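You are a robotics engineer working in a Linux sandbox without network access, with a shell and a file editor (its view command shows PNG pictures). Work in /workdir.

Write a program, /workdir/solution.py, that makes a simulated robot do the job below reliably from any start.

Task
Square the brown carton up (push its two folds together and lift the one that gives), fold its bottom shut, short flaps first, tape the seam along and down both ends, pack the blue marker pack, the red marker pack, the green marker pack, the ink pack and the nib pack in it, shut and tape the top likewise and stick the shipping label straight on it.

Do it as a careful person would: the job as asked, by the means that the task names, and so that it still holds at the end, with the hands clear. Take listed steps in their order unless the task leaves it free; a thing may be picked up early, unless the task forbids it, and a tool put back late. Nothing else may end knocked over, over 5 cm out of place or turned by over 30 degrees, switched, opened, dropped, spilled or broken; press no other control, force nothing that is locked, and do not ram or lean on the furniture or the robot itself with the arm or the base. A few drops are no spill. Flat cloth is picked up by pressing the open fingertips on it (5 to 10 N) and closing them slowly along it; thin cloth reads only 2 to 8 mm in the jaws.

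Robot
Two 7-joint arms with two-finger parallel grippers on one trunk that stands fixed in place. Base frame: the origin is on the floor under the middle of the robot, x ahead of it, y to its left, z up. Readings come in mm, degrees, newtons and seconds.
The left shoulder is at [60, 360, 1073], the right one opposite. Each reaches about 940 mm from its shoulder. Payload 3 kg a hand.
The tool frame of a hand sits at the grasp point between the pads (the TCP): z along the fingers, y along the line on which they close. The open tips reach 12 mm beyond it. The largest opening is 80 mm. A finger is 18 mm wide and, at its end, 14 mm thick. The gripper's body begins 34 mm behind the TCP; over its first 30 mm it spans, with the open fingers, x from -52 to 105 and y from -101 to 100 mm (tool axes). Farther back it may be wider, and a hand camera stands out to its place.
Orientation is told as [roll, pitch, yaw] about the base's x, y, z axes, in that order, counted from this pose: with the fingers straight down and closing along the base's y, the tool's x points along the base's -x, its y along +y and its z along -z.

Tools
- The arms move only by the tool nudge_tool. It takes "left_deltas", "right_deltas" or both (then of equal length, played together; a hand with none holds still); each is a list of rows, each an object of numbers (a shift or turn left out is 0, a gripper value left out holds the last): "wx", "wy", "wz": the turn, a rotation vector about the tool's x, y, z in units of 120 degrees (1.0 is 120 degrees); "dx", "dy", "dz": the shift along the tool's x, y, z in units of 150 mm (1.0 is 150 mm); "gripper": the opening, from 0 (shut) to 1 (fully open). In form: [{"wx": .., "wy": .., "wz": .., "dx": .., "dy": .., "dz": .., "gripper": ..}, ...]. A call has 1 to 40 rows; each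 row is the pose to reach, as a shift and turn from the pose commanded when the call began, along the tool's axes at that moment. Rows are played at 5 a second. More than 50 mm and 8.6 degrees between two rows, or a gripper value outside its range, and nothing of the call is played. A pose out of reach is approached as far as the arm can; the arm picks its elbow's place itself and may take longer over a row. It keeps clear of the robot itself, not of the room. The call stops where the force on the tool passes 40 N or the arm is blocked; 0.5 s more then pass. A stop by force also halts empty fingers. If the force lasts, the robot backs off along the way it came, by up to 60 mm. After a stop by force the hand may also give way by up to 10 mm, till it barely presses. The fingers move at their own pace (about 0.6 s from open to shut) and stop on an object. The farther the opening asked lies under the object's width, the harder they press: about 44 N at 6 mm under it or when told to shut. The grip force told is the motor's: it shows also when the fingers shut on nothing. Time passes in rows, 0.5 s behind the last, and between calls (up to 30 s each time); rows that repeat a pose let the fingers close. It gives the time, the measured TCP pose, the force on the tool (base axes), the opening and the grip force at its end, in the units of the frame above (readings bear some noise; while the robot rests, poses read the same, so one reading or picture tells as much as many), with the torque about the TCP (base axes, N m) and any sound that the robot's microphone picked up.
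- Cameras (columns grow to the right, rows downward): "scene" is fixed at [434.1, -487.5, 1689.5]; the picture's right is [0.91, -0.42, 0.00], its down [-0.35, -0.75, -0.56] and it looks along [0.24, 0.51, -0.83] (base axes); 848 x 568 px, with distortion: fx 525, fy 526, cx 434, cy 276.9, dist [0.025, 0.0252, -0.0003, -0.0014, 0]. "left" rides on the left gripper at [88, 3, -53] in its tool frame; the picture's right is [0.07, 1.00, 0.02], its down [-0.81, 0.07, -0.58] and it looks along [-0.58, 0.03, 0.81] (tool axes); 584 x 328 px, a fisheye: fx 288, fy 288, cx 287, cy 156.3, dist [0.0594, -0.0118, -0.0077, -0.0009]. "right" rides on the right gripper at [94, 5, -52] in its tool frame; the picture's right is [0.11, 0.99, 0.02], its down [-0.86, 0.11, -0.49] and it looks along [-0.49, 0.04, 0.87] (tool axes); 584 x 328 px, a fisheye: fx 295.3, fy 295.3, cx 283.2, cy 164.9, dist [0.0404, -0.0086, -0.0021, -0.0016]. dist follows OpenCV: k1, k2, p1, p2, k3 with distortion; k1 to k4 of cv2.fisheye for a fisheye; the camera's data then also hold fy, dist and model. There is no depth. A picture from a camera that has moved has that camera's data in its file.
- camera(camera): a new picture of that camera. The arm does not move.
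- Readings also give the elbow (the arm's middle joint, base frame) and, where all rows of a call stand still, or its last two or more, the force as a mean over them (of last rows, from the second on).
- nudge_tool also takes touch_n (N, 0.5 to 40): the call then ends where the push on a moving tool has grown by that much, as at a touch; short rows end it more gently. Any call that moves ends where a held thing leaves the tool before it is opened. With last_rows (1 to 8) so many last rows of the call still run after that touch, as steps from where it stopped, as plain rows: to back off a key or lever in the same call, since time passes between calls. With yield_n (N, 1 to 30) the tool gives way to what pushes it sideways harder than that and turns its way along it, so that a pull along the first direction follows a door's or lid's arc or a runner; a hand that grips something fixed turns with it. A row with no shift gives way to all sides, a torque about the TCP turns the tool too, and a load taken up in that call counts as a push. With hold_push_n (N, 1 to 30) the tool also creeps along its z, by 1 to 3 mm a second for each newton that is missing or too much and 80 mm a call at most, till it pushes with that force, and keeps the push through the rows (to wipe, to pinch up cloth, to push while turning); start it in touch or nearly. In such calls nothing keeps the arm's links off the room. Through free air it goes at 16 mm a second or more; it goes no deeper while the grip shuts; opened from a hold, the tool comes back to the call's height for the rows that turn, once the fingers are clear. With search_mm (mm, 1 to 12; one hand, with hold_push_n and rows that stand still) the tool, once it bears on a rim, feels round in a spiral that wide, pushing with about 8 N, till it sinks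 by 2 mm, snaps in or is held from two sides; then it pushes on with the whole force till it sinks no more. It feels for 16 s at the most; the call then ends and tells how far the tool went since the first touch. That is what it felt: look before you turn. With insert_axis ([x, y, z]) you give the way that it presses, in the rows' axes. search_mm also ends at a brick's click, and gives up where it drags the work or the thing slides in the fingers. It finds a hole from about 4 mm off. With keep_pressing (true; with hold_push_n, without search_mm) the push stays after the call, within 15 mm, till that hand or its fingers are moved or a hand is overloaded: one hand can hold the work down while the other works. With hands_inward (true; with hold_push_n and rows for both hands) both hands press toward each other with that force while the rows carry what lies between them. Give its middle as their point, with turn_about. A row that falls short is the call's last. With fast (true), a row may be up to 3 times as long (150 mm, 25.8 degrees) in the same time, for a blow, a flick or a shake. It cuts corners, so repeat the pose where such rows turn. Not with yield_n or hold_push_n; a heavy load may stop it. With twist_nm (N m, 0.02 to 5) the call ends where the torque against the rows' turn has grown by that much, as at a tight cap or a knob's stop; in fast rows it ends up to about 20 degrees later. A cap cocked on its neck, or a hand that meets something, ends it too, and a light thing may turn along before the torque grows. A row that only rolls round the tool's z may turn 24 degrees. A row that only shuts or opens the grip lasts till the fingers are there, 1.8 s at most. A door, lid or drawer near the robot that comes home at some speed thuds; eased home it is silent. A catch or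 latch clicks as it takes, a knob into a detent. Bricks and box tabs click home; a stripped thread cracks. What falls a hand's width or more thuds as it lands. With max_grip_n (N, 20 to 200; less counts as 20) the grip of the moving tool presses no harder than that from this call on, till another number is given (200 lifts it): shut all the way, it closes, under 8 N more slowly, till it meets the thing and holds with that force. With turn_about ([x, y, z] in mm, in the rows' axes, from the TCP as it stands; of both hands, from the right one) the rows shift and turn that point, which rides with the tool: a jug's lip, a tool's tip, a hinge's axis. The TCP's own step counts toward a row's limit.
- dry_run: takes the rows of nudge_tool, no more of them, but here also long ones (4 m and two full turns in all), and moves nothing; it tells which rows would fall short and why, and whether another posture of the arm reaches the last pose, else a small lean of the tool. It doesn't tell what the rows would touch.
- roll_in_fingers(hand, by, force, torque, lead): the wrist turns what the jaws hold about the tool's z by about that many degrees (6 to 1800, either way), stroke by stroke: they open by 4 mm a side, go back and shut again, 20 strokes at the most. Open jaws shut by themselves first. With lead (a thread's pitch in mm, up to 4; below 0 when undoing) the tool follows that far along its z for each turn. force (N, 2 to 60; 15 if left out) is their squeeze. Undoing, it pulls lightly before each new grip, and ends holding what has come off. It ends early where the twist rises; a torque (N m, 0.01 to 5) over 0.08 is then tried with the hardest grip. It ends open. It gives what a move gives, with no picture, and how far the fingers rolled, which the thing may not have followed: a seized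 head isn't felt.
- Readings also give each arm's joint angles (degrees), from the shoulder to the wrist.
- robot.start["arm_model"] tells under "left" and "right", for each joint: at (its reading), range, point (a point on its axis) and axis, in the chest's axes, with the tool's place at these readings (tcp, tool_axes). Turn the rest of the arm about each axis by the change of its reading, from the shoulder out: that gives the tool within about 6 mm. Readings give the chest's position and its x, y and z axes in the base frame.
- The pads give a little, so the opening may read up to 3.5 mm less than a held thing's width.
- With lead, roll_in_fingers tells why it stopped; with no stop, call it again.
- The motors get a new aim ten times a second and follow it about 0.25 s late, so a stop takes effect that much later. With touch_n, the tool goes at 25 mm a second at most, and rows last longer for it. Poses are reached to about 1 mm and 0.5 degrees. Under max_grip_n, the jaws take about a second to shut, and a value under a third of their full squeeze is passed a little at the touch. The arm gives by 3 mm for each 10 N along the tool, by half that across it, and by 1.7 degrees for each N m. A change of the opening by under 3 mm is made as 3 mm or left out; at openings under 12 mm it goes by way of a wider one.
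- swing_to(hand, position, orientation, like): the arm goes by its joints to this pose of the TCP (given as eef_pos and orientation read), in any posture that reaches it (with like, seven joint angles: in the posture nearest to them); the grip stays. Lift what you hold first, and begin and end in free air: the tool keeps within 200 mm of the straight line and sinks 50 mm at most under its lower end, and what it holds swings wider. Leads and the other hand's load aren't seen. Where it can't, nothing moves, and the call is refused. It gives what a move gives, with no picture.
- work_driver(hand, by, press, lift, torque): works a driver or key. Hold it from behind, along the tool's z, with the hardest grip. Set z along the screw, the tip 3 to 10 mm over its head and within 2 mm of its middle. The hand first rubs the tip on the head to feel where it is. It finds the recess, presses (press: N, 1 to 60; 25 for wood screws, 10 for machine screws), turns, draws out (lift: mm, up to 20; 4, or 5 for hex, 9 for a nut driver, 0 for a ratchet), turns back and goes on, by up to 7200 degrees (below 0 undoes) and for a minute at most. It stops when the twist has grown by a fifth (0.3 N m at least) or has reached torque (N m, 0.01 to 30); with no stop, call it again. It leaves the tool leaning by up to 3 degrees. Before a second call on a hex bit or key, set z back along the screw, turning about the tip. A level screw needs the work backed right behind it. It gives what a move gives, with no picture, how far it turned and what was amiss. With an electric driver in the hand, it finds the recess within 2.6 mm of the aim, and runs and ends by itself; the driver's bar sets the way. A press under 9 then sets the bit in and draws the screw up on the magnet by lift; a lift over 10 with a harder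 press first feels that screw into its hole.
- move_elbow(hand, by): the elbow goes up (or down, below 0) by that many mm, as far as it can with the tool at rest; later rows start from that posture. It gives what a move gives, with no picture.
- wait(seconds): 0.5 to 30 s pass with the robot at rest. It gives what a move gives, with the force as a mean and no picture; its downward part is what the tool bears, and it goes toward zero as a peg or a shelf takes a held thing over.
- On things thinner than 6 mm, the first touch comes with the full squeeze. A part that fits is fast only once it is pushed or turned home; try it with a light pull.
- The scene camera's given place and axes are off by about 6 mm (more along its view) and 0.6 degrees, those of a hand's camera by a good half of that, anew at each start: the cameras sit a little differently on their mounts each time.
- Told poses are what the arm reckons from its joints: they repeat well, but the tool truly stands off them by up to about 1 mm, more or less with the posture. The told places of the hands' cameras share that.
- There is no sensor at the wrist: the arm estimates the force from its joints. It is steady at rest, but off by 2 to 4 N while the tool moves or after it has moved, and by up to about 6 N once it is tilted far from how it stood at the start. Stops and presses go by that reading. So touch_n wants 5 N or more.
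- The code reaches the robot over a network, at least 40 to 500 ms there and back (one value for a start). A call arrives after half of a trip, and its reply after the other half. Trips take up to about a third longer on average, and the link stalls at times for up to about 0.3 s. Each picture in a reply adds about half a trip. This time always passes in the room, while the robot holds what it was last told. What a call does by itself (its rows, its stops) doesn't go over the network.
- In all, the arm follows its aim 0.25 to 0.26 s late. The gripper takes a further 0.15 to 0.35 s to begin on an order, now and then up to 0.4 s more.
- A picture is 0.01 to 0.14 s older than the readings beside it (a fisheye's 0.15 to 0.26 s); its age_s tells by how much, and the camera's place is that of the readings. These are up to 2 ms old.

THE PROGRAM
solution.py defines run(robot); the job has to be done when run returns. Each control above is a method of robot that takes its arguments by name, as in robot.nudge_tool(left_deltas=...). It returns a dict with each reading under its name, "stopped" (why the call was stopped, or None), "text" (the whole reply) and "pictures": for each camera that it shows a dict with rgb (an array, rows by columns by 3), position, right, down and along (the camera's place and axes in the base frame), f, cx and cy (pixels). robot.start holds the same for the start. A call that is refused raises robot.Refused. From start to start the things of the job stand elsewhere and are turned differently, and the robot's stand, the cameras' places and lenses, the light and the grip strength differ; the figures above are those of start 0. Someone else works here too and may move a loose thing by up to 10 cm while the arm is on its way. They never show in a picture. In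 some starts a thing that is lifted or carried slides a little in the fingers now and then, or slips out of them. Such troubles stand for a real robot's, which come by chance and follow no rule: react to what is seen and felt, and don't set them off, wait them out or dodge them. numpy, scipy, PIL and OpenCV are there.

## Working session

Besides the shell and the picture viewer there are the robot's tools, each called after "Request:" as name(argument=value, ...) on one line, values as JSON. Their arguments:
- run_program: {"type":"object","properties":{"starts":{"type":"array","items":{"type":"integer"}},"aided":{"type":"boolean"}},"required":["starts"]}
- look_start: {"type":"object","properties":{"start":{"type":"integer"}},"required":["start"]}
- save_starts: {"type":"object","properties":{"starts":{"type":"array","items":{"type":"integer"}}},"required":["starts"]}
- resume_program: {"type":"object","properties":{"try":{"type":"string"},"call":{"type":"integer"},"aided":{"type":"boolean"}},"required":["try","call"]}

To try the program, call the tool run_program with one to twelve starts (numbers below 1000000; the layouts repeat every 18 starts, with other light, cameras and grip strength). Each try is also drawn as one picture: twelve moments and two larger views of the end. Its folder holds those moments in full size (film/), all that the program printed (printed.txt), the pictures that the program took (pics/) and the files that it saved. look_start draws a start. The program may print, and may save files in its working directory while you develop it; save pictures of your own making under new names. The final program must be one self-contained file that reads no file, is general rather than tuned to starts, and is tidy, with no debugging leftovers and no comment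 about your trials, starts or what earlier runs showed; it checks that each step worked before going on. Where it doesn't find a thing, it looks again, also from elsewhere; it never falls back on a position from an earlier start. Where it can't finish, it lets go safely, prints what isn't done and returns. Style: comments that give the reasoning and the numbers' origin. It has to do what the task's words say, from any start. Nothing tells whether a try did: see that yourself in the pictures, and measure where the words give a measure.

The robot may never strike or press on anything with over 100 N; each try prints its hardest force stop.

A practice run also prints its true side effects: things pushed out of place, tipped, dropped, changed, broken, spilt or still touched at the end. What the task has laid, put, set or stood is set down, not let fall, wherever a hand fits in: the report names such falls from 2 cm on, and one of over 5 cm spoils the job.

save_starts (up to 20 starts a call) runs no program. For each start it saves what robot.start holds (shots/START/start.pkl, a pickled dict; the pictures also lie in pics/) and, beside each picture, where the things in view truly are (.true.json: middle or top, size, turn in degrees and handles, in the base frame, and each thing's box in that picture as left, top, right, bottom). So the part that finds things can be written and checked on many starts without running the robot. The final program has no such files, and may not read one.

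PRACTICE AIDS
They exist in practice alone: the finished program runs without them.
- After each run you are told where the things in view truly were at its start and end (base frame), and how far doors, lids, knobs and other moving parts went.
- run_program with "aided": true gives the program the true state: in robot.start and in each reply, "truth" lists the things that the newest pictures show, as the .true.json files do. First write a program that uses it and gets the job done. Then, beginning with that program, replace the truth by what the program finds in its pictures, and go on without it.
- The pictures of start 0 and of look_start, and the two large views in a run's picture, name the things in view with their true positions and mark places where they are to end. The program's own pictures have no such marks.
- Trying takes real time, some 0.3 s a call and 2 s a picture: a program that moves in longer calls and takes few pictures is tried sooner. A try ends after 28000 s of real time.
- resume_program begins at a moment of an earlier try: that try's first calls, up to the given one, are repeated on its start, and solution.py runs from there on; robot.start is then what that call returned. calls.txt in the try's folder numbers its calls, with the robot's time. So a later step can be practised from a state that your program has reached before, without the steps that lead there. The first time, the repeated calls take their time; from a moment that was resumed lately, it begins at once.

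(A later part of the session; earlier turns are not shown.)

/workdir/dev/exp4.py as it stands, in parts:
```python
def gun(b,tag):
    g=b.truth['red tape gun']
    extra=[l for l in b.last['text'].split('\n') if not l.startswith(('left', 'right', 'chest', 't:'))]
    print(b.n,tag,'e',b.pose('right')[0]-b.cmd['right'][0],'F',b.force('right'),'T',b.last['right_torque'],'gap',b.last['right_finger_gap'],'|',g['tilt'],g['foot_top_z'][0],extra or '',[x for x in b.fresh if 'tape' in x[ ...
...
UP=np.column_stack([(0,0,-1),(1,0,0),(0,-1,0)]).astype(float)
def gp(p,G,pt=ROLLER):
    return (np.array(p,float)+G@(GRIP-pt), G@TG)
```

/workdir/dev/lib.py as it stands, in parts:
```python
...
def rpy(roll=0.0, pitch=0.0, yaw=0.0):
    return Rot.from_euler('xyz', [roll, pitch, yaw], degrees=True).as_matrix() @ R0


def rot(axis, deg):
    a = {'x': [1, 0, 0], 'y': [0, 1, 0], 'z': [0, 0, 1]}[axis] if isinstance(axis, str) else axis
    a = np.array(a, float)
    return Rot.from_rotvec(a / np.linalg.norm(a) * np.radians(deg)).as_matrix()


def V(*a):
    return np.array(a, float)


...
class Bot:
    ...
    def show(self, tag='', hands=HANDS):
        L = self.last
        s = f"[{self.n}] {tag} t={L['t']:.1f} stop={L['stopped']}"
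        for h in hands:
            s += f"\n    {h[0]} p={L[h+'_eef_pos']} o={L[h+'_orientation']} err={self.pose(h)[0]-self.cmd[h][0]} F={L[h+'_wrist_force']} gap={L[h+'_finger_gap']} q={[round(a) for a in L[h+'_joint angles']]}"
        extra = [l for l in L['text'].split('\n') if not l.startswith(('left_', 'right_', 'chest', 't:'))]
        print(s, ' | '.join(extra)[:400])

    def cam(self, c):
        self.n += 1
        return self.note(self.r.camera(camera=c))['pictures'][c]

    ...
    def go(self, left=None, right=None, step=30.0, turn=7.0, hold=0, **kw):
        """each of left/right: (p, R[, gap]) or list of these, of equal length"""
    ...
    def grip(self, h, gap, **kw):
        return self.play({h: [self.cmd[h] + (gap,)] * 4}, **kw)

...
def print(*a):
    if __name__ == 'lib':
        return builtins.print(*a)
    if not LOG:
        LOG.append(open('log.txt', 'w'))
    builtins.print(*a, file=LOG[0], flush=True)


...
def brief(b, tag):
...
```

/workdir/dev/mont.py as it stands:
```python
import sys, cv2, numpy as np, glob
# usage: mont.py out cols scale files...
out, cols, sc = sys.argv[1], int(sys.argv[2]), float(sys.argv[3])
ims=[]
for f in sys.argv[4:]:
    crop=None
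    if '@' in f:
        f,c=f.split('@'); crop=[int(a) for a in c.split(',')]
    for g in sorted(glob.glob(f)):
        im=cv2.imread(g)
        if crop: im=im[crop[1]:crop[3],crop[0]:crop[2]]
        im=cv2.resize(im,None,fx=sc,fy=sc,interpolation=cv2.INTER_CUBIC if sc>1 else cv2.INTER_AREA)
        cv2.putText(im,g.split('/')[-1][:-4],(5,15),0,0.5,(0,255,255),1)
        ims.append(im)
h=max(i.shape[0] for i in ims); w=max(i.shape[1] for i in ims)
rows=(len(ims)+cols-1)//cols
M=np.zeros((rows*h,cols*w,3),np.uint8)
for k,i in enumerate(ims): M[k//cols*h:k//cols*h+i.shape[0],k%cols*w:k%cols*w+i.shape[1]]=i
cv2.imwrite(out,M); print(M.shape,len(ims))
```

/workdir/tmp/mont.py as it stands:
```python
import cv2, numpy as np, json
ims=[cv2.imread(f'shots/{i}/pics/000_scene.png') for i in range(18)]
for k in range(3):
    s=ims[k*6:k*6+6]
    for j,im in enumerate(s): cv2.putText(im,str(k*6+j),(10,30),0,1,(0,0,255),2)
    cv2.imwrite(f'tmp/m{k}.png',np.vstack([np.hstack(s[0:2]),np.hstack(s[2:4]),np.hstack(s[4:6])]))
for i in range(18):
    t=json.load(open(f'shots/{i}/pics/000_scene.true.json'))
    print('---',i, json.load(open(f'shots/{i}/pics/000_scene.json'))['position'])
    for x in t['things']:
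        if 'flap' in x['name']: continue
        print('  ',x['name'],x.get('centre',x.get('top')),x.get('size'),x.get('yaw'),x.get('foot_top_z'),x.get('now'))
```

```bash
cd /workdir && ls && cat dev/lib.py && cat dev/mk.sh dev/log.sh dev/see.sh
```

```text
__pycache__
dev
pics
runs
shots
solution.py
start0
tmp
import json
import numpy as np
import cv2
from scipy.spatial.transform import Rotation as Rot, Slerp

R0 = np.diag([-1.0, 1.0, -1.0])
HANDS = ('left', 'right')
np.set_printoptions(precision=1, suppress=True, linewidth=160)


def rpy(roll=0.0, pitch=0.0, yaw=0.0):
    return Rot.from_euler('xyz', [roll, pitch, yaw], degrees=True).as_matrix() @ R0


def rot(axis, deg):
    a = {'x': [1, 0, 0], 'y': [0, 1, 0], 'z': [0, 0, 1]}[axis] if isinstance(axis, str) else axis
    a = np.array(a, float)
    return Rot.from_rotvec(a / np.linalg.norm(a) * np.radians(deg)).as_matrix()


def V(*a):
    return np.array(a, float)


def ang(Ra, Rb):
    return np.degrees(Rot.from_matrix(Ra.T @ Rb).magnitude())


class Bot:
    def __init__(self, robot):
        self.r = robot
        self.last = robot.start
        self.cmd = {h: self.pose(h) for h in HANDS}
        self.truth = {}
        self.n = 0
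        self.note(robot.start)

    def note(self, rep):
        if 'left_eef_pos' in rep:
            self.last = rep
        tr = rep.get('truth')
        if tr:
            if isinstance(tr, dict):
                tr = tr.get('things', tr)
            if isinstance(tr, dict):
                tr = [x for v in tr.values() for x in (v['things'] if isinstance(v, dict) else v)]
            self.fresh = tr
            for x in tr:
                self.truth[x['name']] = x
        return rep

    def pose(self, h):
        return V(*self.last[h + '_eef_pos']), rpy(*self.last[h + '_orientation'])

    def force(self, h):
        return V(*self.last[h + '_wrist_force'])

    def show(self, tag='', hands=HANDS):
        L = self.last
        s = f"[{self.n}] {tag} t={L['t']:.1f} stop={L['stopped']}"
        for h in hands:
            s += f"\n    {h[0]} p={L[h+'_eef_pos']} o={L[h+'_orientation']} err={self.pose(h)[0]-self.cmd[h][0]} F={L[h+'_wrist_force']} gap={L[h+'_finger_gap']} q={[round(a) for a in L[h+'_joint angles']]}"
        extra = [l for l in L['text'].split('\n') if not l.startswith(('left_', 'right_', 'chest', 't:'))]
        print(s, ' | '.join(extra)[:400])

    def cam(self, c):
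        self.n += 1
        return self.note(self.r.camera(camera=c))['pictures'][c]

    def carton(self):
        out = []
        for x in self.fresh:
            if x['name'] == 'brown carton':
                out.append(f"body c={x['centre']} yaw={x['yaw']} tilt={x['tilt']}")
            elif 'carton' in x['name'] and 'now' in x:
                out.append(x['name'][13:].replace(' flap', '').replace('bottom', 'B').replace('top', 'T') + f"={x['now']:.0f}")
        print('    TRUTH', ', '.join(sorted(set(out))))

    def play(self, rows, **kw):
        """rows: {hand: [(p, R, gap or None), ...]} absolute"""
        n = len(next(iter(rows.values())))
        for i in range(0, n, 40):
            args = dict(kw)
            for h, rs in rows.items():
                p0, Ra = self.cmd[h]
                out = []
                for p, R, g in rs[i:i + 40]:
                    d = Ra.T @ (p - p0) / 150
                    w = np.degrees(Rot.from_matrix(Ra.T @ R).as_rotvec()) / 120
                    row = dict(dx=d[0], dy=d[1], dz=d[2], wx=w[0], wy=w[1], wz=w[2])
                    if g is not None:
                        row['gripper'] = min(1, max(0, g / 80))
                    out.append({k: float(v) for k, v in row.items()})
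                args[h + '_deltas'] = out
            self.n += 1
            rep = self.note(self.r.nudge_tool(**args))
            if 'out of reach' in rep['text']:
                self.show('REACH')
                raise RuntimeError('out of reach')
            for h, rs in rows.items():
                self.cmd[h] = self.pose(h) if rep['stopped'] else tuple(rs[i:i + 40][-1][:2])
            if rep['stopped']:
                break
        return rep

    def go(self, left=None, right=None, step=30.0, turn=7.0, hold=0, **kw):
        """each of left/right: (p, R[, gap]) or list of these, of equal length"""
        way = {h: (w if isinstance(w, list) else [w]) for h, w in (('left', left), ('right', right)) if w is not None}
        rows = {h: [] for h in way}
        cur = {h: self.cmd[h] for h in way}
        for k in range(len(next(iter(way.values())))):
            tgt = {}
            for h in way:
                w = way[h][k]
                tgt[h] = (cur[h][0] if w[0] is None else np.array(w[0], float), cur[h][1] if w[1] is None else w[1], w[2] if len(w) > 2 else None)
            n = max(1, int(np.ceil(max(max(np.linalg.norm(tgt[h][0] - cur[h][0]) / step, ang(tgt[h][1], cur[h][1]) / turn) for h in way))))
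            for h in way:
                rv = Rot.from_matrix(cur[h][1].T @ tgt[h][1]).as_rotvec()
                for j in range(1, n + 1):
                    s = j / n
                    rows[h].append((cur[h][0] + s * (tgt[h][0] - cur[h][0]), cur[h][1] @ Rot.from_rotvec(rv * s).as_matrix(), tgt[h][2]))
                cur[h] = tgt[h][:2]
        for h in way:
            rows[h] += [rows[h][-1]] * hold
        return self.play(rows, **kw)

    def grip(self, h, gap, **kw):
        return self.play({h: [self.cmd[h] + (gap,)] * 4}, **kw)

    def swing(self, h, p, R, like=None):
        o = Rot.from_matrix(R @ R0.T).as_euler('xyz', degrees=True)
        kw = {} if like is None else dict(like=[float(a) for a in like])
        self.n += 1
        rep = self.note(self.r.swing_to(hand=h, position=[float(a) for a in p], orientation=[float(a) for a in o], **kw))
        self.cmd[h] = self.pose(h) if rep['stopped'] else (np.array(p, float), R)
        return rep

    def wait(self, s):
        self.n += 1
        return self.note(self.r.wait(seconds=s))


def project(c, P):
    P = np.asarray(P, float)
    q = (P - np.asarray(c['position'])) @ np.array([c['right'], c['down'], c['along']]).T
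    d = np.asarray(c['dist'], float)
    if c['model'] == 'fisheye':
        r = np.hypot(q[..., 0], q[..., 1]) + 1e-9
        t = np.arctan2(r, q[..., 2])
        td = t * (1 + d[0] * t**2 + d[1] * t**4 + d[2] * t**6 + d[3] * t**8)
        x, y = q[..., 0] / r * td, q[..., 1] / r * td
    else:
        a, b = q[..., 0] / q[..., 2], q[..., 1] / q[..., 2]
        r2 = a * a + b * b
        k = 1 + d[0] * r2 + d[1] * r2**2 + d[4] * r2**3
        x = a * k + 2 * d[2] * a * b + d[3] * (r2 + 2 * a * a)
        y = b * k + d[2] * (r2 + 2 * b * b) + 2 * d[3] * a * b
    return np.stack([c['f'] * x + c['cx'], c['fy'] * y + c['cy']], -1)


def rays(c, uv):
    uv = np.asarray(uv, float).reshape(-1, 1, 2)
    K = np.array([[c['f'], 0, c['cx']], [0, c['fy'], c['cy']], [0, 0, 1]])
    d = np.asarray(c['dist'], float)
    xy = (cv2.fisheye.undistortPoints(uv, K, d) if c['model'] == 'fisheye' else cv2.undistortPoints(uv, K, d)).reshape(-1, 2)
    v = np.c_[xy, np.ones(len(xy))] @ np.array([c['right'], c['down'], c['along']])
    return v / np.linalg.norm(v, axis=1, keepdims=True)


def on_z(c, uv, z):
    v = rays(c, uv)
    o = np.asarray(c['position'])
    return o + v * ((z - o[2]) / v[:, 2:3])


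import builtins
LOG = []
def print(*a):
    if __name__ == 'lib':
        return builtins.print(*a)
    if not LOG:
        LOG.append(open('log.txt', 'w'))
    builtins.print(*a, file=LOG[0], flush=True)


def tipped(R, tip, off=(0, 0, 12)):
    return tip - R @ np.array(off, float)


def brief(b, tag):
    T = {x['name']: x for x in b.fresh}
    c = T.get('brown carton')
    s = f"{b.n} {tag} t={b.last['t']:.0f}" + (f" STOP {b.last['stopped']}" if b.last['stopped'] else '')
    for h in HANDS:
        s += f" {h[0]}F={np.round(b.force(h)).astype(int).tolist()} e={np.linalg.norm(b.pose(h)[0]-b.cmd[h][0]):.1f} g={b.last[h+'_finger_gap']:.1f}".replace(', ', ',')
    if c:
        s += f" c={[round(a) for a in c['centre']]} yaw={c['yaw']:.0f} tilt={c['tilt']}".replace(', ', ',')
    for n, x in sorted(T.items()):
        if 'now' in x and (abs(x['now']) > 1.5) and not ('back wall' in n and 'brown carton left wall' in T):
            s += ' ' + ''.join(w[0] for w in n.split()[2:4]) + f"={x['now']:.0f}"
    print(s)

#!/bin/bash
cat /workdir/dev/lib.py "$@" > /workdir/solution.py
python3 -m py_compile /workdir/solution.py
#!/bin/bash
d=$(ls -d /workdir/runs/* | tail -1); echo $d
sed -E 's/ (left|right) joints allow.*//; s/ o=\[[^]]*\]//; s/ q=\[[^]]*\]//; s/ stop=None//' $d/log.txt
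#!/bin/bash
# usage: see.sh cols scale [glob]
d=$(ls -d /workdir/runs/* | tail -1); /workdir/dev/log.sh; rm -f /workdir/tmp/m.png
python3 /workdir/dev/mont.py /workdir/tmp/m.png $1 $2 "$d/pics/${3:-*.png}" 2>&1 | tail -1
```

```bash
cd /workdir && cat dev/exp4.py dev/exp5.py dev/exp3.py && ls runs && cat dev/tools.py dev/kin.py dev/mont.py
```

```text
def gun(b,tag):
    g=b.truth['red tape gun']
    extra=[l for l in b.last['text'].split('\n') if not l.startswith(('left', 'right', 'chest', 't:'))]
    print(b.n,tag,'e',b.pose('right')[0]-b.cmd['right'][0],'F',b.force('right'),'T',b.last['right_torque'],'gap',b.last['right_finger_gap'],'|',g['tilt'],g['foot_top_z'][0],extra or '',[x for x in b.fresh if 'tape' in x['name'] and 'gun' not in x['name']] or '')
GRIP=V(-43,-17,31); ROLLER=V(141.5,-50.5,29); TG=rpy(0,-8,0)
UP=np.column_stack([(0,0,-1),(1,0,0),(0,-1,0)]).astype(float)
def gp(p,G,pt=ROLLER):
    return (np.array(p,float)+G@(GRIP-pt), G@TG)
def short_path(H, n, R, depth=11):
    """H hinge point, n inward unit"""
    Z=V(0,0,1); out=[]
    for a in range(0,91,10):
        s,c=np.sin(np.radians(a)),np.cos(np.radians(a)); r=58
        out.append((tipped(R,H+n*(r*s-3.5*c-14)+Z*(r*c+3.5*s)),R))
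    out.append((tipped(R,H+n*36-Z*depth),R))
    return out
def long_path(H,n,R,r=50,top=90,a0=0):
    Z=V(0,0,1); out=[]
    for a in list(range(a0,top,10))+[top]:
        s,c=np.sin(np.radians(a)),np.cos(np.radians(a))
        d=n*s+Z*c; m=-n*c+Z*s
        e=min((R@V(k*9,0,12) for k in(-1,1)),key=lambda e:e@m)
        tip=R@V(0,0,12)
        out.append((H+d*r+m*(3.5+(tip-e)@m)-tip,R))
    return out
def run(robot):
    b = Bot(robot)
    RL=rpy(0,0,-90)
    GY=rot('z',-90)@UP
    b.swing('right',*gp(V(640,-270,900),GY)); gun(b,'erect'); b.show('')
    b.go(left=[(V(625,45,995),None),(V(642,45,990),None),(V(645,45,979),RL)],step=8,hold=2); brief(b,'str')
    b.go(left=[(V(640,45,975),None,50),(V(640,45,960),None,34),(V(640,45,945),None,30)],step=5,hold=2); brief(b,'str')
    for z in (932,928,924):
        b.go(left=(V(640,45,z),None),step=4,hold=3); brief(b,f'z{z}')
    b.go(right=gp(V(640,-180,870),GY),hold=3); gun(b,'pre')
    for y in (-168,-164,-161,-158):
        b.go(right=gp(V(640,y,870),GY),hold=3,step=3); gun(b,f'y{y}'); brief(b,'')
    for z in (890,915):
        b.go(right=gp(V(640,-158,z),GY),hold=3,step=4); gun(b,f'z{z}'); brief(b,'')
    b.go(right=[gp(V(640,-150-9*np.cos(a),919+11*np.sin(a)),GY) for a in np.radians([0,20,40,60,75,90])],hold=3,step=4); gun(b,'edge'); brief(b,'')
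    b.cam('left')
    b.go(right=gp(V(640,-90,930),GY),hold=3,step=5); gun(b,'top'); brief(b,'')
    b.cam('left'); b.cam('scene')
002_start15
003_start6
004_start4
005_start4
006_start4
007_start4
008_start4
009_start4
010_start4
011_start4
012_start4
013_start4
014_start4
015_start4
016_start4
017_start4
018_start4
019_start4
020_start4
021_start4
022_start4
023_start4
024_start4
025_start4
026_start4
027_start4
028_start4
029_start4
030_start4
import sys; sys.path.insert(0,'/workdir/dev')
from lib import *
import glob
def load(f):
    c=json.load(open(f[:-4]+'.json')); c['rgb']=cv2.imread(f)[...,::-1].copy()
    for k in ('position','right','down','along','dist'): c[k]=np.array(c[k])
    return c
def ortho(c,o,u,v,ur,vr,s=3,grid=20):
    """plane through o, image right=u, image down=v"""
    U,W=np.meshgrid(np.arange(ur[0],ur[1],1/s),np.arange(vr[0],vr[1],1/s))
    uv=project(c,np.array(o)+U[...,None]*np.array(u)+W[...,None]*np.array(v)).astype(np.float32)
    im=cv2.remap(c['rgb'][...,::-1].copy(),uv[...,0],uv[...,1],cv2.INTER_CUBIC)
    ov=im.copy()
    if grid:
      for a in range(int(np.ceil(ur[0]/grid))*grid,ur[1],grid):
        x=int((a-ur[0])*s); cv2.line(ov,(x,0),(x,im.shape[0]),(0,255,0) if a else (0,0,255),1)
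      for a in range(int(np.ceil(vr[0]/grid))*grid,vr[1],grid):
        y=int((a-vr[0])*s); cv2.line(ov,(0,y),(im.shape[1],y),(0,255,0) if a else (0,0,255),1)
      im=cv2.addWeighted(im,.7,ov,.3,0)
      for a in range(int(np.ceil(ur[0]/grid))*grid,ur[1],grid): cv2.putText(im,str(a),(int((a-ur[0])*s)+1,10),0,.35,(0,255,255),1)
      for a in range(int(np.ceil(vr[0]/grid))*grid,vr[1],grid): cv2.putText(im,str(a),(0,int((a-vr[0])*s)-1),0,.35,(0,255,255),1)
    return im
def hcat(ims):
    h=max(i.shape[0] for i in ims)
    return np.hstack([np.pad(i,((0,h-i.shape[0]),(0,0),(0,0))) for i in ims])
def vcat(ims):
    w=max(i.shape[1] for i in ims)
    return np.vstack([np.pad(i,((0,0),(0,w-i.shape[1]),(0,0))) for i in ims])
import numpy as np
from scipy.spatial.transform import Rotation as Rot
LO=np.array([-164,-99,-164,6,-164,-33,-209.]);HI=np.array([164,99,164,174,164,179,119.])
def rz(a): c,s=np.cos(a),np.sin(a); return np.array([[c,-s,0],[s,c,0],[0,0,1]])
def ry(a): c,s=np.cos(a),np.sin(a); return np.array([[c,0,s],[0,1,0],[-s,0,c]])
M=np.diag([1,-1,1.])
def chain(q):
    q=np.radians(q); P=[];A=[]
    p=np.array([60,-360,1073.]);R=np.eye(3)
    P.append(p);A.append(R[:,2]);R=R@rz(q[0])
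    P.append(p);A.append(R[:,1]);R=R@ry(q[1])
    p=p+R@[0,0,316];P.append(p);A.append(R[:,2]);R=R@rz(q[2])
    p=p+R@[82.5,0,0];P.append(p);A.append(R[:,1]);R=R@ry(q[3])
    p=p+R@[-82.5,0,384];P.append(p);A.append(R[:,2]);R=R@rz(q[4])
    P.append(p);A.append(R[:,1]);R=R@ry(q[5])
    p=p+R@[-88,0,107];P.append(p);A.append(R[:,2]);R=R@rz(q[6])
    return p+R@[0,0,100],R,np.array(P),np.array(A)
def fk(h,q):
    p,R,P,A=chain(q)
    return (p,R,P) if h=='right' else (M@p,M@R@M,P@M)
QN=np.array([0,20,0,110,0,60,-45.])
def ik(h,p,R,q0,it=60):
    if h=='left': p,R=M@p,M@R@M
    q=np.array(q0,float)
    for i in range(it):
        pp,RR,P,A=chain(q)
        e=np.r_[(p-pp)/200,Rot.from_matrix(R@RR.T).as_rotvec()]
        J=np.vstack([np.cross(A,pp-P).T/200,A.T])
        Ji=J.T@np.linalg.inv(J@J.T+1e-3*np.eye(6))
        u=(2*q-LO-HI)/(HI-LO)
        n=-(0.03*u+0.3*u**7)*(i<it-10)
        dq=Ji@e+(np.eye(7)-Ji@J)@n
        q=np.clip(q+np.clip(np.degrees(dq),-8,8),LO,HI)
    pp,RR,P,A=chain(q)
    return q,np.linalg.norm(p-pp),np.degrees(Rot.from_matrix(R@RR.T).magnitude())
def follow(h,poses,q=None,verbose=True):
    q=np.array([0,10,0,120,0,50,0.]) if q is None else q
    out=[]
    for p,R in poses:
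        p0,R0,_=fk(h,q); rv=Rot.from_matrix(R0.T@R).as_rotvec()
        n=int(max(np.linalg.norm(p-p0)/40,np.degrees(np.linalg.norm(rv))/10))+1
        worst=0
        for k in range(1,n+1):
            q,e,a=ik(h,p0+(p-p0)*k/n,R0@Rot.from_rotvec(rv*k/n).as_matrix(),q,20); worst=max(worst,e,a)
        out.append((q,worst))
        if verbose: print(np.round(p),np.round(q).astype(int),'margin %.0f'%min((q-LO).min(),(HI-q).min(),q[3]-27),'ERR %.0f'%worst if worst>1 else '')
    return out
if __name__=='__main__':
    print(fk('right',[32.41,-13.69,9.45,131.68,2.53,61.87,40.42])[:2]); print(fk('left',[-30.1,-28.2,23.3,148.1,12.4,58.8,-15.9])[:2])
import sys, cv2, numpy as np, glob
# usage: mont.py out cols scale files...
out, cols, sc = sys.argv[1], int(sys.argv[2]), float(sys.argv[3])
ims=[]
for f in sys.argv[4:]:
    crop=None
    if '@' in f:
        f,c=f.split('@'); crop=[int(a) for a in c.split(',')]
    for g in sorted(glob.glob(f)):
        im=cv2.imread(g)
        if crop: im=im[crop[1]:crop[3],crop[0]:crop[2]]
        im=cv2.resize(im,None,fx=sc,fy=sc,interpolation=cv2.INTER_CUBIC if sc>1 else cv2.INTER_AREA)
        cv2.putText(im,g.split('/')[-1][:-4],(5,15),0,0.5,(0,255,255),1)
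        ims.append(im)
h=max(i.shape[0] for i in ims); w=max(i.shape[1] for i in ims)
rows=(len(ims)+cols-1)//cols
M=np.zeros((rows*h,cols*w,3),np.uint8)
for k,i in enumerate(ims): M[k//cols*h:k//cols*h+i.shape[0],k%cols*w:k%cols*w+i.shape[1]]=i
cv2.imwrite(out,M); print(M.shape,len(ims))
```

View /workdir/start0/pics/000_scene.png

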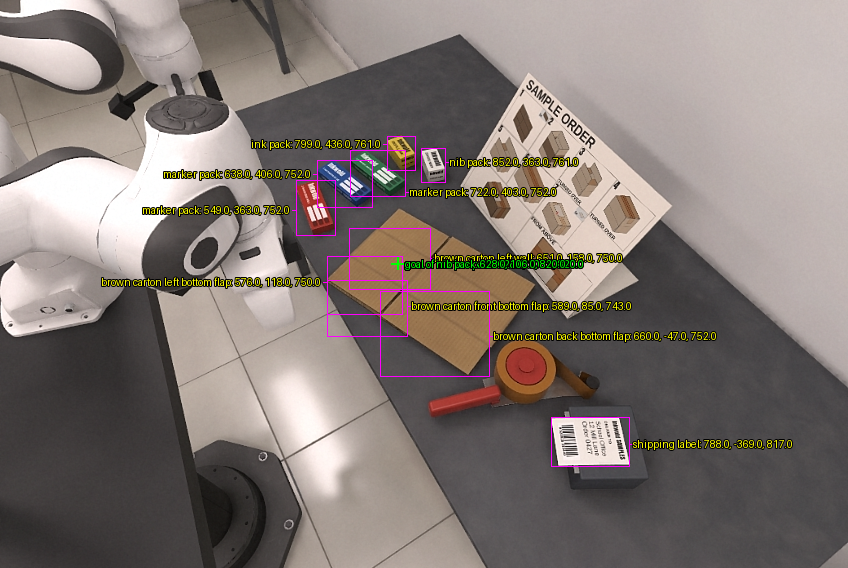

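```bash
cd /workdir && ls runs/029_start4 runs/029_start4/pics runs/029_start4/film && sed -n '/^def run/,$p' runs/029_start4/solution.py && cat runs/029_start4/log.txt | cut -c1-260 && tail -22 runs/029_start4/calls.txt | cut -c1-150; sed -n '/^def run/,$p' runs/028_start4/solution.py;  cat runs/028_start4/log.txt | cut -c1-260
```

```text
runs/029_start4:
calls.txt
film
film.png
log.txt
pics
printed.txt
solution.py

runs/029_start4/film:
00_176s.png
01_188s.png
02_200s.png
03_200s.png
04_211s.png
05_223s.png
06_235s.png
07_249s.png
08_256s.png
09_256s.png
10_271s.png
11_279s.png

runs/029_start4/pics:
147_scene.json
147_scene.png
def run(robot):
    b = Bot(robot)
    G=rot('z',1); O=V(710,-317,740)
    p,R=gp(O,G,V(0,0,0))
    RL=rpy(0,0,-90)
    b.go(left=(V(560,200,1080),rpy(),80),right=(p+V(0,0,150),R,60))
    b.go(left=(V(628,45,1030),rot('y',-20)@RL),right=(p,R),step=12)
    b.grip('right',0); gun(b,'grip')
    nose=V(145,-50,0); N=O+G@nose
    b.go(right=[gp(N+V(-2.5*a,0,a/15),G@rot('y',a),nose) for a in range(5,50,5)],hold=3); gun(b,'tilt')
    b.go(right=gp(N+V(-160,0,100),G@rot('y',55),nose),hold=3); gun(b,'lift')
    b.go(right=gp(V(680,-330,900),UP),hold=3); gun(b,'erect')
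    GY=rot('z',-90)@UP
    b.go(right=gp(V(640,-250,900),GY),hold=3); gun(b,'erect'); b.show('')
    b.go(left=[(V(625,45,995),None),(V(642,45,990),None),(V(645,45,979),RL)],step=8,hold=2); brief(b,'str')
    b.go(left=[(V(640,45,975),None,50),(V(640,45,960),None,34),(V(640,45,945),None,30)],step=5,hold=2); brief(b,'str')
    for z in (932,928,924):
        b.go(left=(V(640,45,z),None),step=4,hold=3); brief(b,f'z{z}')
    b.go(right=gp(V(640,-180,870),GY),hold=3); gun(b,'pre')
    for y in (-168,-164,-161,-158):
        b.go(right=gp(V(640,y,870),GY),hold=3,step=3); gun(b,f'y{y}'); brief(b,'')
    for z in (890,915):
        b.go(right=gp(V(640,-158,z),GY),hold=3,step=4); gun(b,f'z{z}'); brief(b,'')
    b.go(right=[gp(V(640,-150-9*np.cos(a),919+11*np.sin(a)),GY) for a in np.radians([0,20,40,60,75,90])],hold=3,step=4); gun(b,'edge'); brief(b,'')
    b.cam('left')
    b.go(right=gp(V(640,-90,930),GY),hold=3,step=5); gun(b,'top'); brief(b,'')
    b.cam('left'); b.cam('scene')
3 grip e [ 0.7 -0.3  0.1] F [-3.9  0.4  5.8] T [-0.2, 0.16, 0.06] gap 22.1 | 0 740.0  
4 tilt e [ 0.2 -0.4 -0.1] F [ 0.3  1.1 -3.4] T [-0.12, 0.18, 0.14] gap 22.1 | 44 739.0  
5 lift e [-0.3 -0.5  0.2] F [-1.5  1.8 -2.8] T [-0.15, -0.03, 0.31] gap 22.1 | 54 836.0  
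6 erect e [0.1 0.1 0.6] F [-0.1  0.3 -7.4] T [0.5, 0.02, 0.02] gap 22.1 | 89 889.0  
[7] REACH t=278.8 stop=None
    l p=[628.5, 45.0, 1029.8] o=[20.1, 0.2, -90.0] err=[ 0.5  0.  -0.2] F=[-0.4, 0.9, 0.2] gap=79.6 q=[-23, 23, 59, 112, -43, 46, -31]
    r p=[648.7, -290.7, 1084.0] o=[-0.2, 82.3, -167.9] err=[-64.8  41.3  -0.5] F=[-0.6, 2.5, -5.7] gap=22.1 q=[-72, -22, 78, 138, 164, 40, 33] right hand out of reach, approached as far as the arm can: row 12 (row 12: joint 5 at its end (1 is at the shoulder);
95 232.5 s nudge_tool
96 233.6 s nudge_tool
97 235.4 s nudge_tool
98 237.0 s nudge_tool
99 238.9 s nudge_tool
100 240.9 s nudge_tool
101 242.9 s nudge_tool
102 245.4 s nudge_tool
103 247.4 s nudge_tool
104 249.3 s nudge_tool
105 251.5 s nudge_tool
106 253.3 s nudge_tool
107 254.4 s nudge_tool
108 256.2 s nudge_tool
109 256.4 s camera
110 260.5 s nudge_tool
111 264.2 s nudge_tool
112 266.4 s nudge_tool
113 269.4 s nudge_tool
114 271.5 s nudge_tool
115 275.5 s nudge_tool
116 278.8 s nudge_tool
def run(robot):
    b = Bot(robot); brief(b,'')
    b.grip('left',30); b.go(left=(V(561,50,1040),None)); b.go(left=(V(520,200,1060),rpy()))
    S=rot('x',-80)@rpy(0,0,90)
    def side(H,a,out=0):
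        Q=rot('y',a); return (H+Q@V(0,out,62),Q@S)
    H=V(562,-31+110-9,917)
    b.go(left=(H+V(0,80,120),S,30)); b.go(left=side(H,0,50)); b.go(left=side(H,0),step=10); b.grip('left',0); brief(b,'side')
    RR=rpy(0,0,180)
    b.go(right=(V(680,-100,1070),rpy(0,0,90),80))
    c=V(679,-37,913)
    def pose(u,h,t):
        R=rot('x',-t)@RR      # right finger low
        e=R@V(0,-54,12)
        return (c+V(0,u,h)-e,R)
    b.go(right=pose(72,120,25))
    for u,h,t in ((68,50,25),(56,30,25),(46,8,25),(46,6,18),(50,4,10),(54,1,0)):
        b.go(right=pose(u,h,t),hold=3,step=6); brief(b,f'{u} {h} {t}')
    for a in (10,25,45,60,70):
        b.go(left=side(H,a),hold=3,turn=4); brief(b,f'a{a}'); print(b.last['left_torque'])
    b.cam('scene')
    b.go(right=pose(54,120,0)); brief(b,'up')
    b.go(right=(V(650,-300,1080),rpy(0,0,90),80))
    b.go(left=side(H,40),hold=3); brief(b,'back');  b.grip('left',30); b.go(left=side(H,40,50)); brief(b,'rel')
    H=V(*b.truth['brown carton back bottom flap']['pivot'])+V(1.7,101,0)
    b.go(left=side(H,0,50)); b.go(left=side(H,0),step=10); b.grip('left',0); brief(b,'side')
    for a in (10,25,45,60,70):
        b.go(left=side(H,-a),hold=3,turn=4); brief(b,f'a{a}'); print(b.last['left_torque'])
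    b.go(left=side(H,-40),hold=3); brief(b,'back');  b.grip('left',30); b.go(left=side(H,-40,50)); brief(b,'rel')
    b.go(left=(H+V(-100,120,120),S))
    b.cam('scene')
0  t=178 lF=[-1,0,0] e=0.0 g=3.4 rF=[-1,0,-2] e=0.0 g=0.0 c=[562,-31,867] yaw=-90 tilt=90 lb=50 lw=87 rb=58 rw=87
7 side t=193 lF=[-5,3,2] e=0.7 g=3.4 rF=[-1,-1,0] e=1.0 g=0.0 c=[562,-31,866] yaw=-90 tilt=90 lb=50 lw=87 rb=58 rw=87
10 68 50 25 t=204 lF=[-5,1,3] e=0.6 g=3.4 rF=[0,0,4] e=0.8 g=80.1 c=[561,-31,866] yaw=-90 tilt=90 lb=50 lw=87 rb=58 rw=87
11 56 30 25 t=206 lF=[-5,-1,3] e=0.4 g=3.4 rF=[0,2,4] e=1.4 g=80.1 c=[561,-31,866] yaw=-91 tilt=90 lb=63 lw=87 rb=58 rw=87
12 46 8 25 t=208 lF=[-5,-2,2] e=0.5 g=3.4 rF=[-1,4,6] e=2.7 g=80.1 c=[560,-32,866] yaw=-91 tilt=90 lb=82 lw=87 rb=58 rw=87
13 46 6 18 t=209 lF=[-4,-1,2] e=0.5 g=3.4 rF=[-1,6,8] e=3.2 g=79.6 c=[560,-32,866] yaw=-91 tilt=90 lb=85 lw=87 rb=60 rw=87
14 50 4 10 t=211 lF=[-3,-3,2] e=0.9 g=3.4 rF=[-4,3,9] e=3.4 g=80.1 c=[559,-32,866] yaw=-92 tilt=90 lb=85 lw=87 rb=74 rw=87
15 54 1 0 t=213 lF=[-4,1,2] e=0.4 g=3.4 rF=[-1,1,7] e=1.7 g=80.1 c=[560,-31,866] yaw=-91 tilt=90 lb=90 lw=87 rb=90 rw=87
16 a10 t=215 lF=[-6,0,4] e=0.2 g=3.4 rF=[0,1,7] e=1.6 g=80.1 c=[560,-31,867] yaw=-91 tilt=90 fb=10 lb=90 lw=87 rb=90 rw=87
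[0.56, -0.08, 0.2]
17 a25 t=217 lF=[-7,0,6] e=0.6 g=3.4 rF=[1,1,7] e=1.6 g=80.1 c=[561,-31,866] yaw=-91 tilt=90 fb=24 lb=90 lw=87 rb=90 rw=87
[0.66, -0.07, 0.11]
18 a45 t=219 lF=[-6,0,3] e=0.7 g=3.4 rF=[0,1,7] e=1.6 g=80.1 c=[560,-31,867] yaw=-91 tilt=90 fb=44 lb=90 lw=87 rb=90 rw=87
[0.44, -0.09, 0.12]
19 a60 t=221 lF=[-5,0,5] e=0.5 g=3.4 rF=[1,1,7] e=1.6 g=80.1 c=[560,-31,866] yaw=-91 tilt=90 fb=60 lb=90 lw=87 rb=90 rw=87
[0.48, 0.01, 0.04]
20 a70 t=223 lF=[-6,1,6] e=0.6 g=3.4 rF=[1,1,7] e=1.6 g=80.1 c=[561,-31,866] yaw=-91 tilt=90 fb=70 lb=90 lw=87 rb=90 rw=87
[0.38, 0.14, 0.01]
22 up t=225 lF=[-5,1,6] e=0.6 g=3.4 rF=[0,0,1] e=1.0 g=80.1 c=[562,-31,867] yaw=-91 tilt=90 fb=70 lb=89 lw=87 rb=88 rw=87
24 back t=231 lF=[-3,2,1] e=0.6 g=3.4 rF=[-2,0,3] e=0.9 g=80.1 c=[561,-30,867] yaw=-91 tilt=90 fb=40 lb=88 lw=88 rb=83 rw=88
26 rel t=234 lF=[-4,0,3] e=0.8 g=30.4 rF=[0,-1,2] e=0.9 g=80.1 c=[561,-30,866] yaw=-91 tilt=90 fb=37 lb=88 lw=88 rb=82 rw=88
29 side t=239 lF=[-4,2,2] e=0.7 g=3.4 rF=[-1,0,3] e=0.9 g=80.1 c=[563,-32,866] yaw=-90 tilt=90 fb=37 lb=88 lw=88 rb=82 rw=88
30 a10 t=241 lF=[-3,2,3] e=0.9 g=3.4 rF=[0,0,2] e=0.9 g=80.1 c=[562,-35,866] yaw=-90 tilt=90 bb=9 fb=34 lb=87 lw=88 rb=83 rw=88
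[0.23, 0.38, 0.06]
31 a25 t=243 lF=[-4,2,6] e=1.0 g=3.4 rF=[0,0,2] e=1.0 g=80.1 c=[560,-38,866] yaw=-90 tilt=90 bb=23 fb=28 ft=2 lb=85 lw=90 rb=84 rw=90
[0.28, 0.6, 0.25]
32 a45 t=245 lF=[-4,2,6] e=0.9 g=3.4 rF=[0,0,2] e=1.0 g=80.1 c=[562,-38,866] yaw=-90 tilt=90 bb=44 fb=30 lb=86 lw=89 rb=87 rw=89
[0.3, 0.57, 0.25]
33 a60 t=247 lF=[-4,1,6] e=0.9 g=3.4 rF=[0,0,2] e=1.0 g=80.1 c=[563,-38,866] yaw=-90 tilt=90 bb=59 fb=30 lb=87 lw=89 rb=88 rw=89
[0.42, 0.44, 0.31]
34 a70 t=249 lF=[-4,1,7] e=0.9 g=3.4 rF=[0,0,2] e=1.0 g=80.1 c=[562,-37,867] yaw=-90 tilt=90 bb=70 fb=30 lb=88 lw=89 rb=89 rw=89
[0.53, 0.39, 0.27]
35 back t=252 lF=[-5,1,3] e=0.5 g=3.4 rF=[0,0,2] e=0.9 g=80.1 c=[563,-38,866] yaw=-90 tilt=90 bb=40 fb=30 lb=85 lw=90 rb=86 rw=90
37 rel t=254 lF=[-4,0,2] e=0.4 g=30.4 rF=[0,-1,2] e=0.8 g=80.1 c=[563,-38,866] yaw=-90 tilt=90 bb=33 fb=30 lb=85 lw=90 rb=85 rw=90
```

```bash
cd /workdir && cat > dev/exp3.py <<'EOF'
def run(robot):
    b = Bot(robot); brief(b,'')
    H=V(716.5,-38,917); Q=rot('y',-33); R=Q@rpy(0,0,90)
    b.go(left=(V(600,100,1100),rpy(0,0,90),30))
    b.go(left=(H+Q@V(0,0,110),R,30)); b.go(left=(H+Q@V(0,0,55),R),step=10); b.grip('left',0); brief(b,'pinch')
    C=V(640,-38,0); p=b.cmd['left'][0]; C2=V(625,-20,0)
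    b.go(left=[(p+V(0,0,15),R)]+[(C+(C2-C)*a/90+rot('z',-a)@(p-C)+V(0,0,15),rot('z',-a)@R) for a in range(10,91,10)]); brief(b,'yaw')
    b.go(left=(b.cmd['left'][0]-V(0,0,15),None),step=5,hold=2); b.grip('left',30)
    p,R=b.cmd['left']; b.go(left=(p-R[:,2]*70,R)); brief(b,'down')
    G=rot('z',1); O=V(710,-317,740)
    p,R=gp(O,G,V(0,0,0))
    b.go(left=(V(560,100,1080),rpy(),80),right=(p+V(0,0,150),R,60))
    b.go(right=(p,R),step=12)
    b.grip('right',0); gun(b,'grip')
    nose=V(145,-50,0); N=O+G@nose
    b.go(right=[gp(N+V(-2.5*a,0,a/15),G@rot('y',a),nose) for a in range(5,50,5)],hold=3); gun(b,'tilt')
    b.go(right=gp(N+V(-160,0,100),G@rot('y',55),nose),hold=3); gun(b,'lift')
    b.go(right=gp(V(680,-330,900),UP),hold=3); gun(b,'erect')
    b.go(right=gp(V(780,-200,900),UP),hold=3); gun(b,'erect')
    b.go(right=gp(V(780,-20,880),UP),hold=3); gun(b,'erect'); b.show(''); brief(b,'')
    b.cam('left'); b.cam('scene')
    for x in b.fresh: print(x)
EOF
dev/mk.sh dev/exp4.py dev/exp5.py dev/exp3.py
```

```text
(no output)
```

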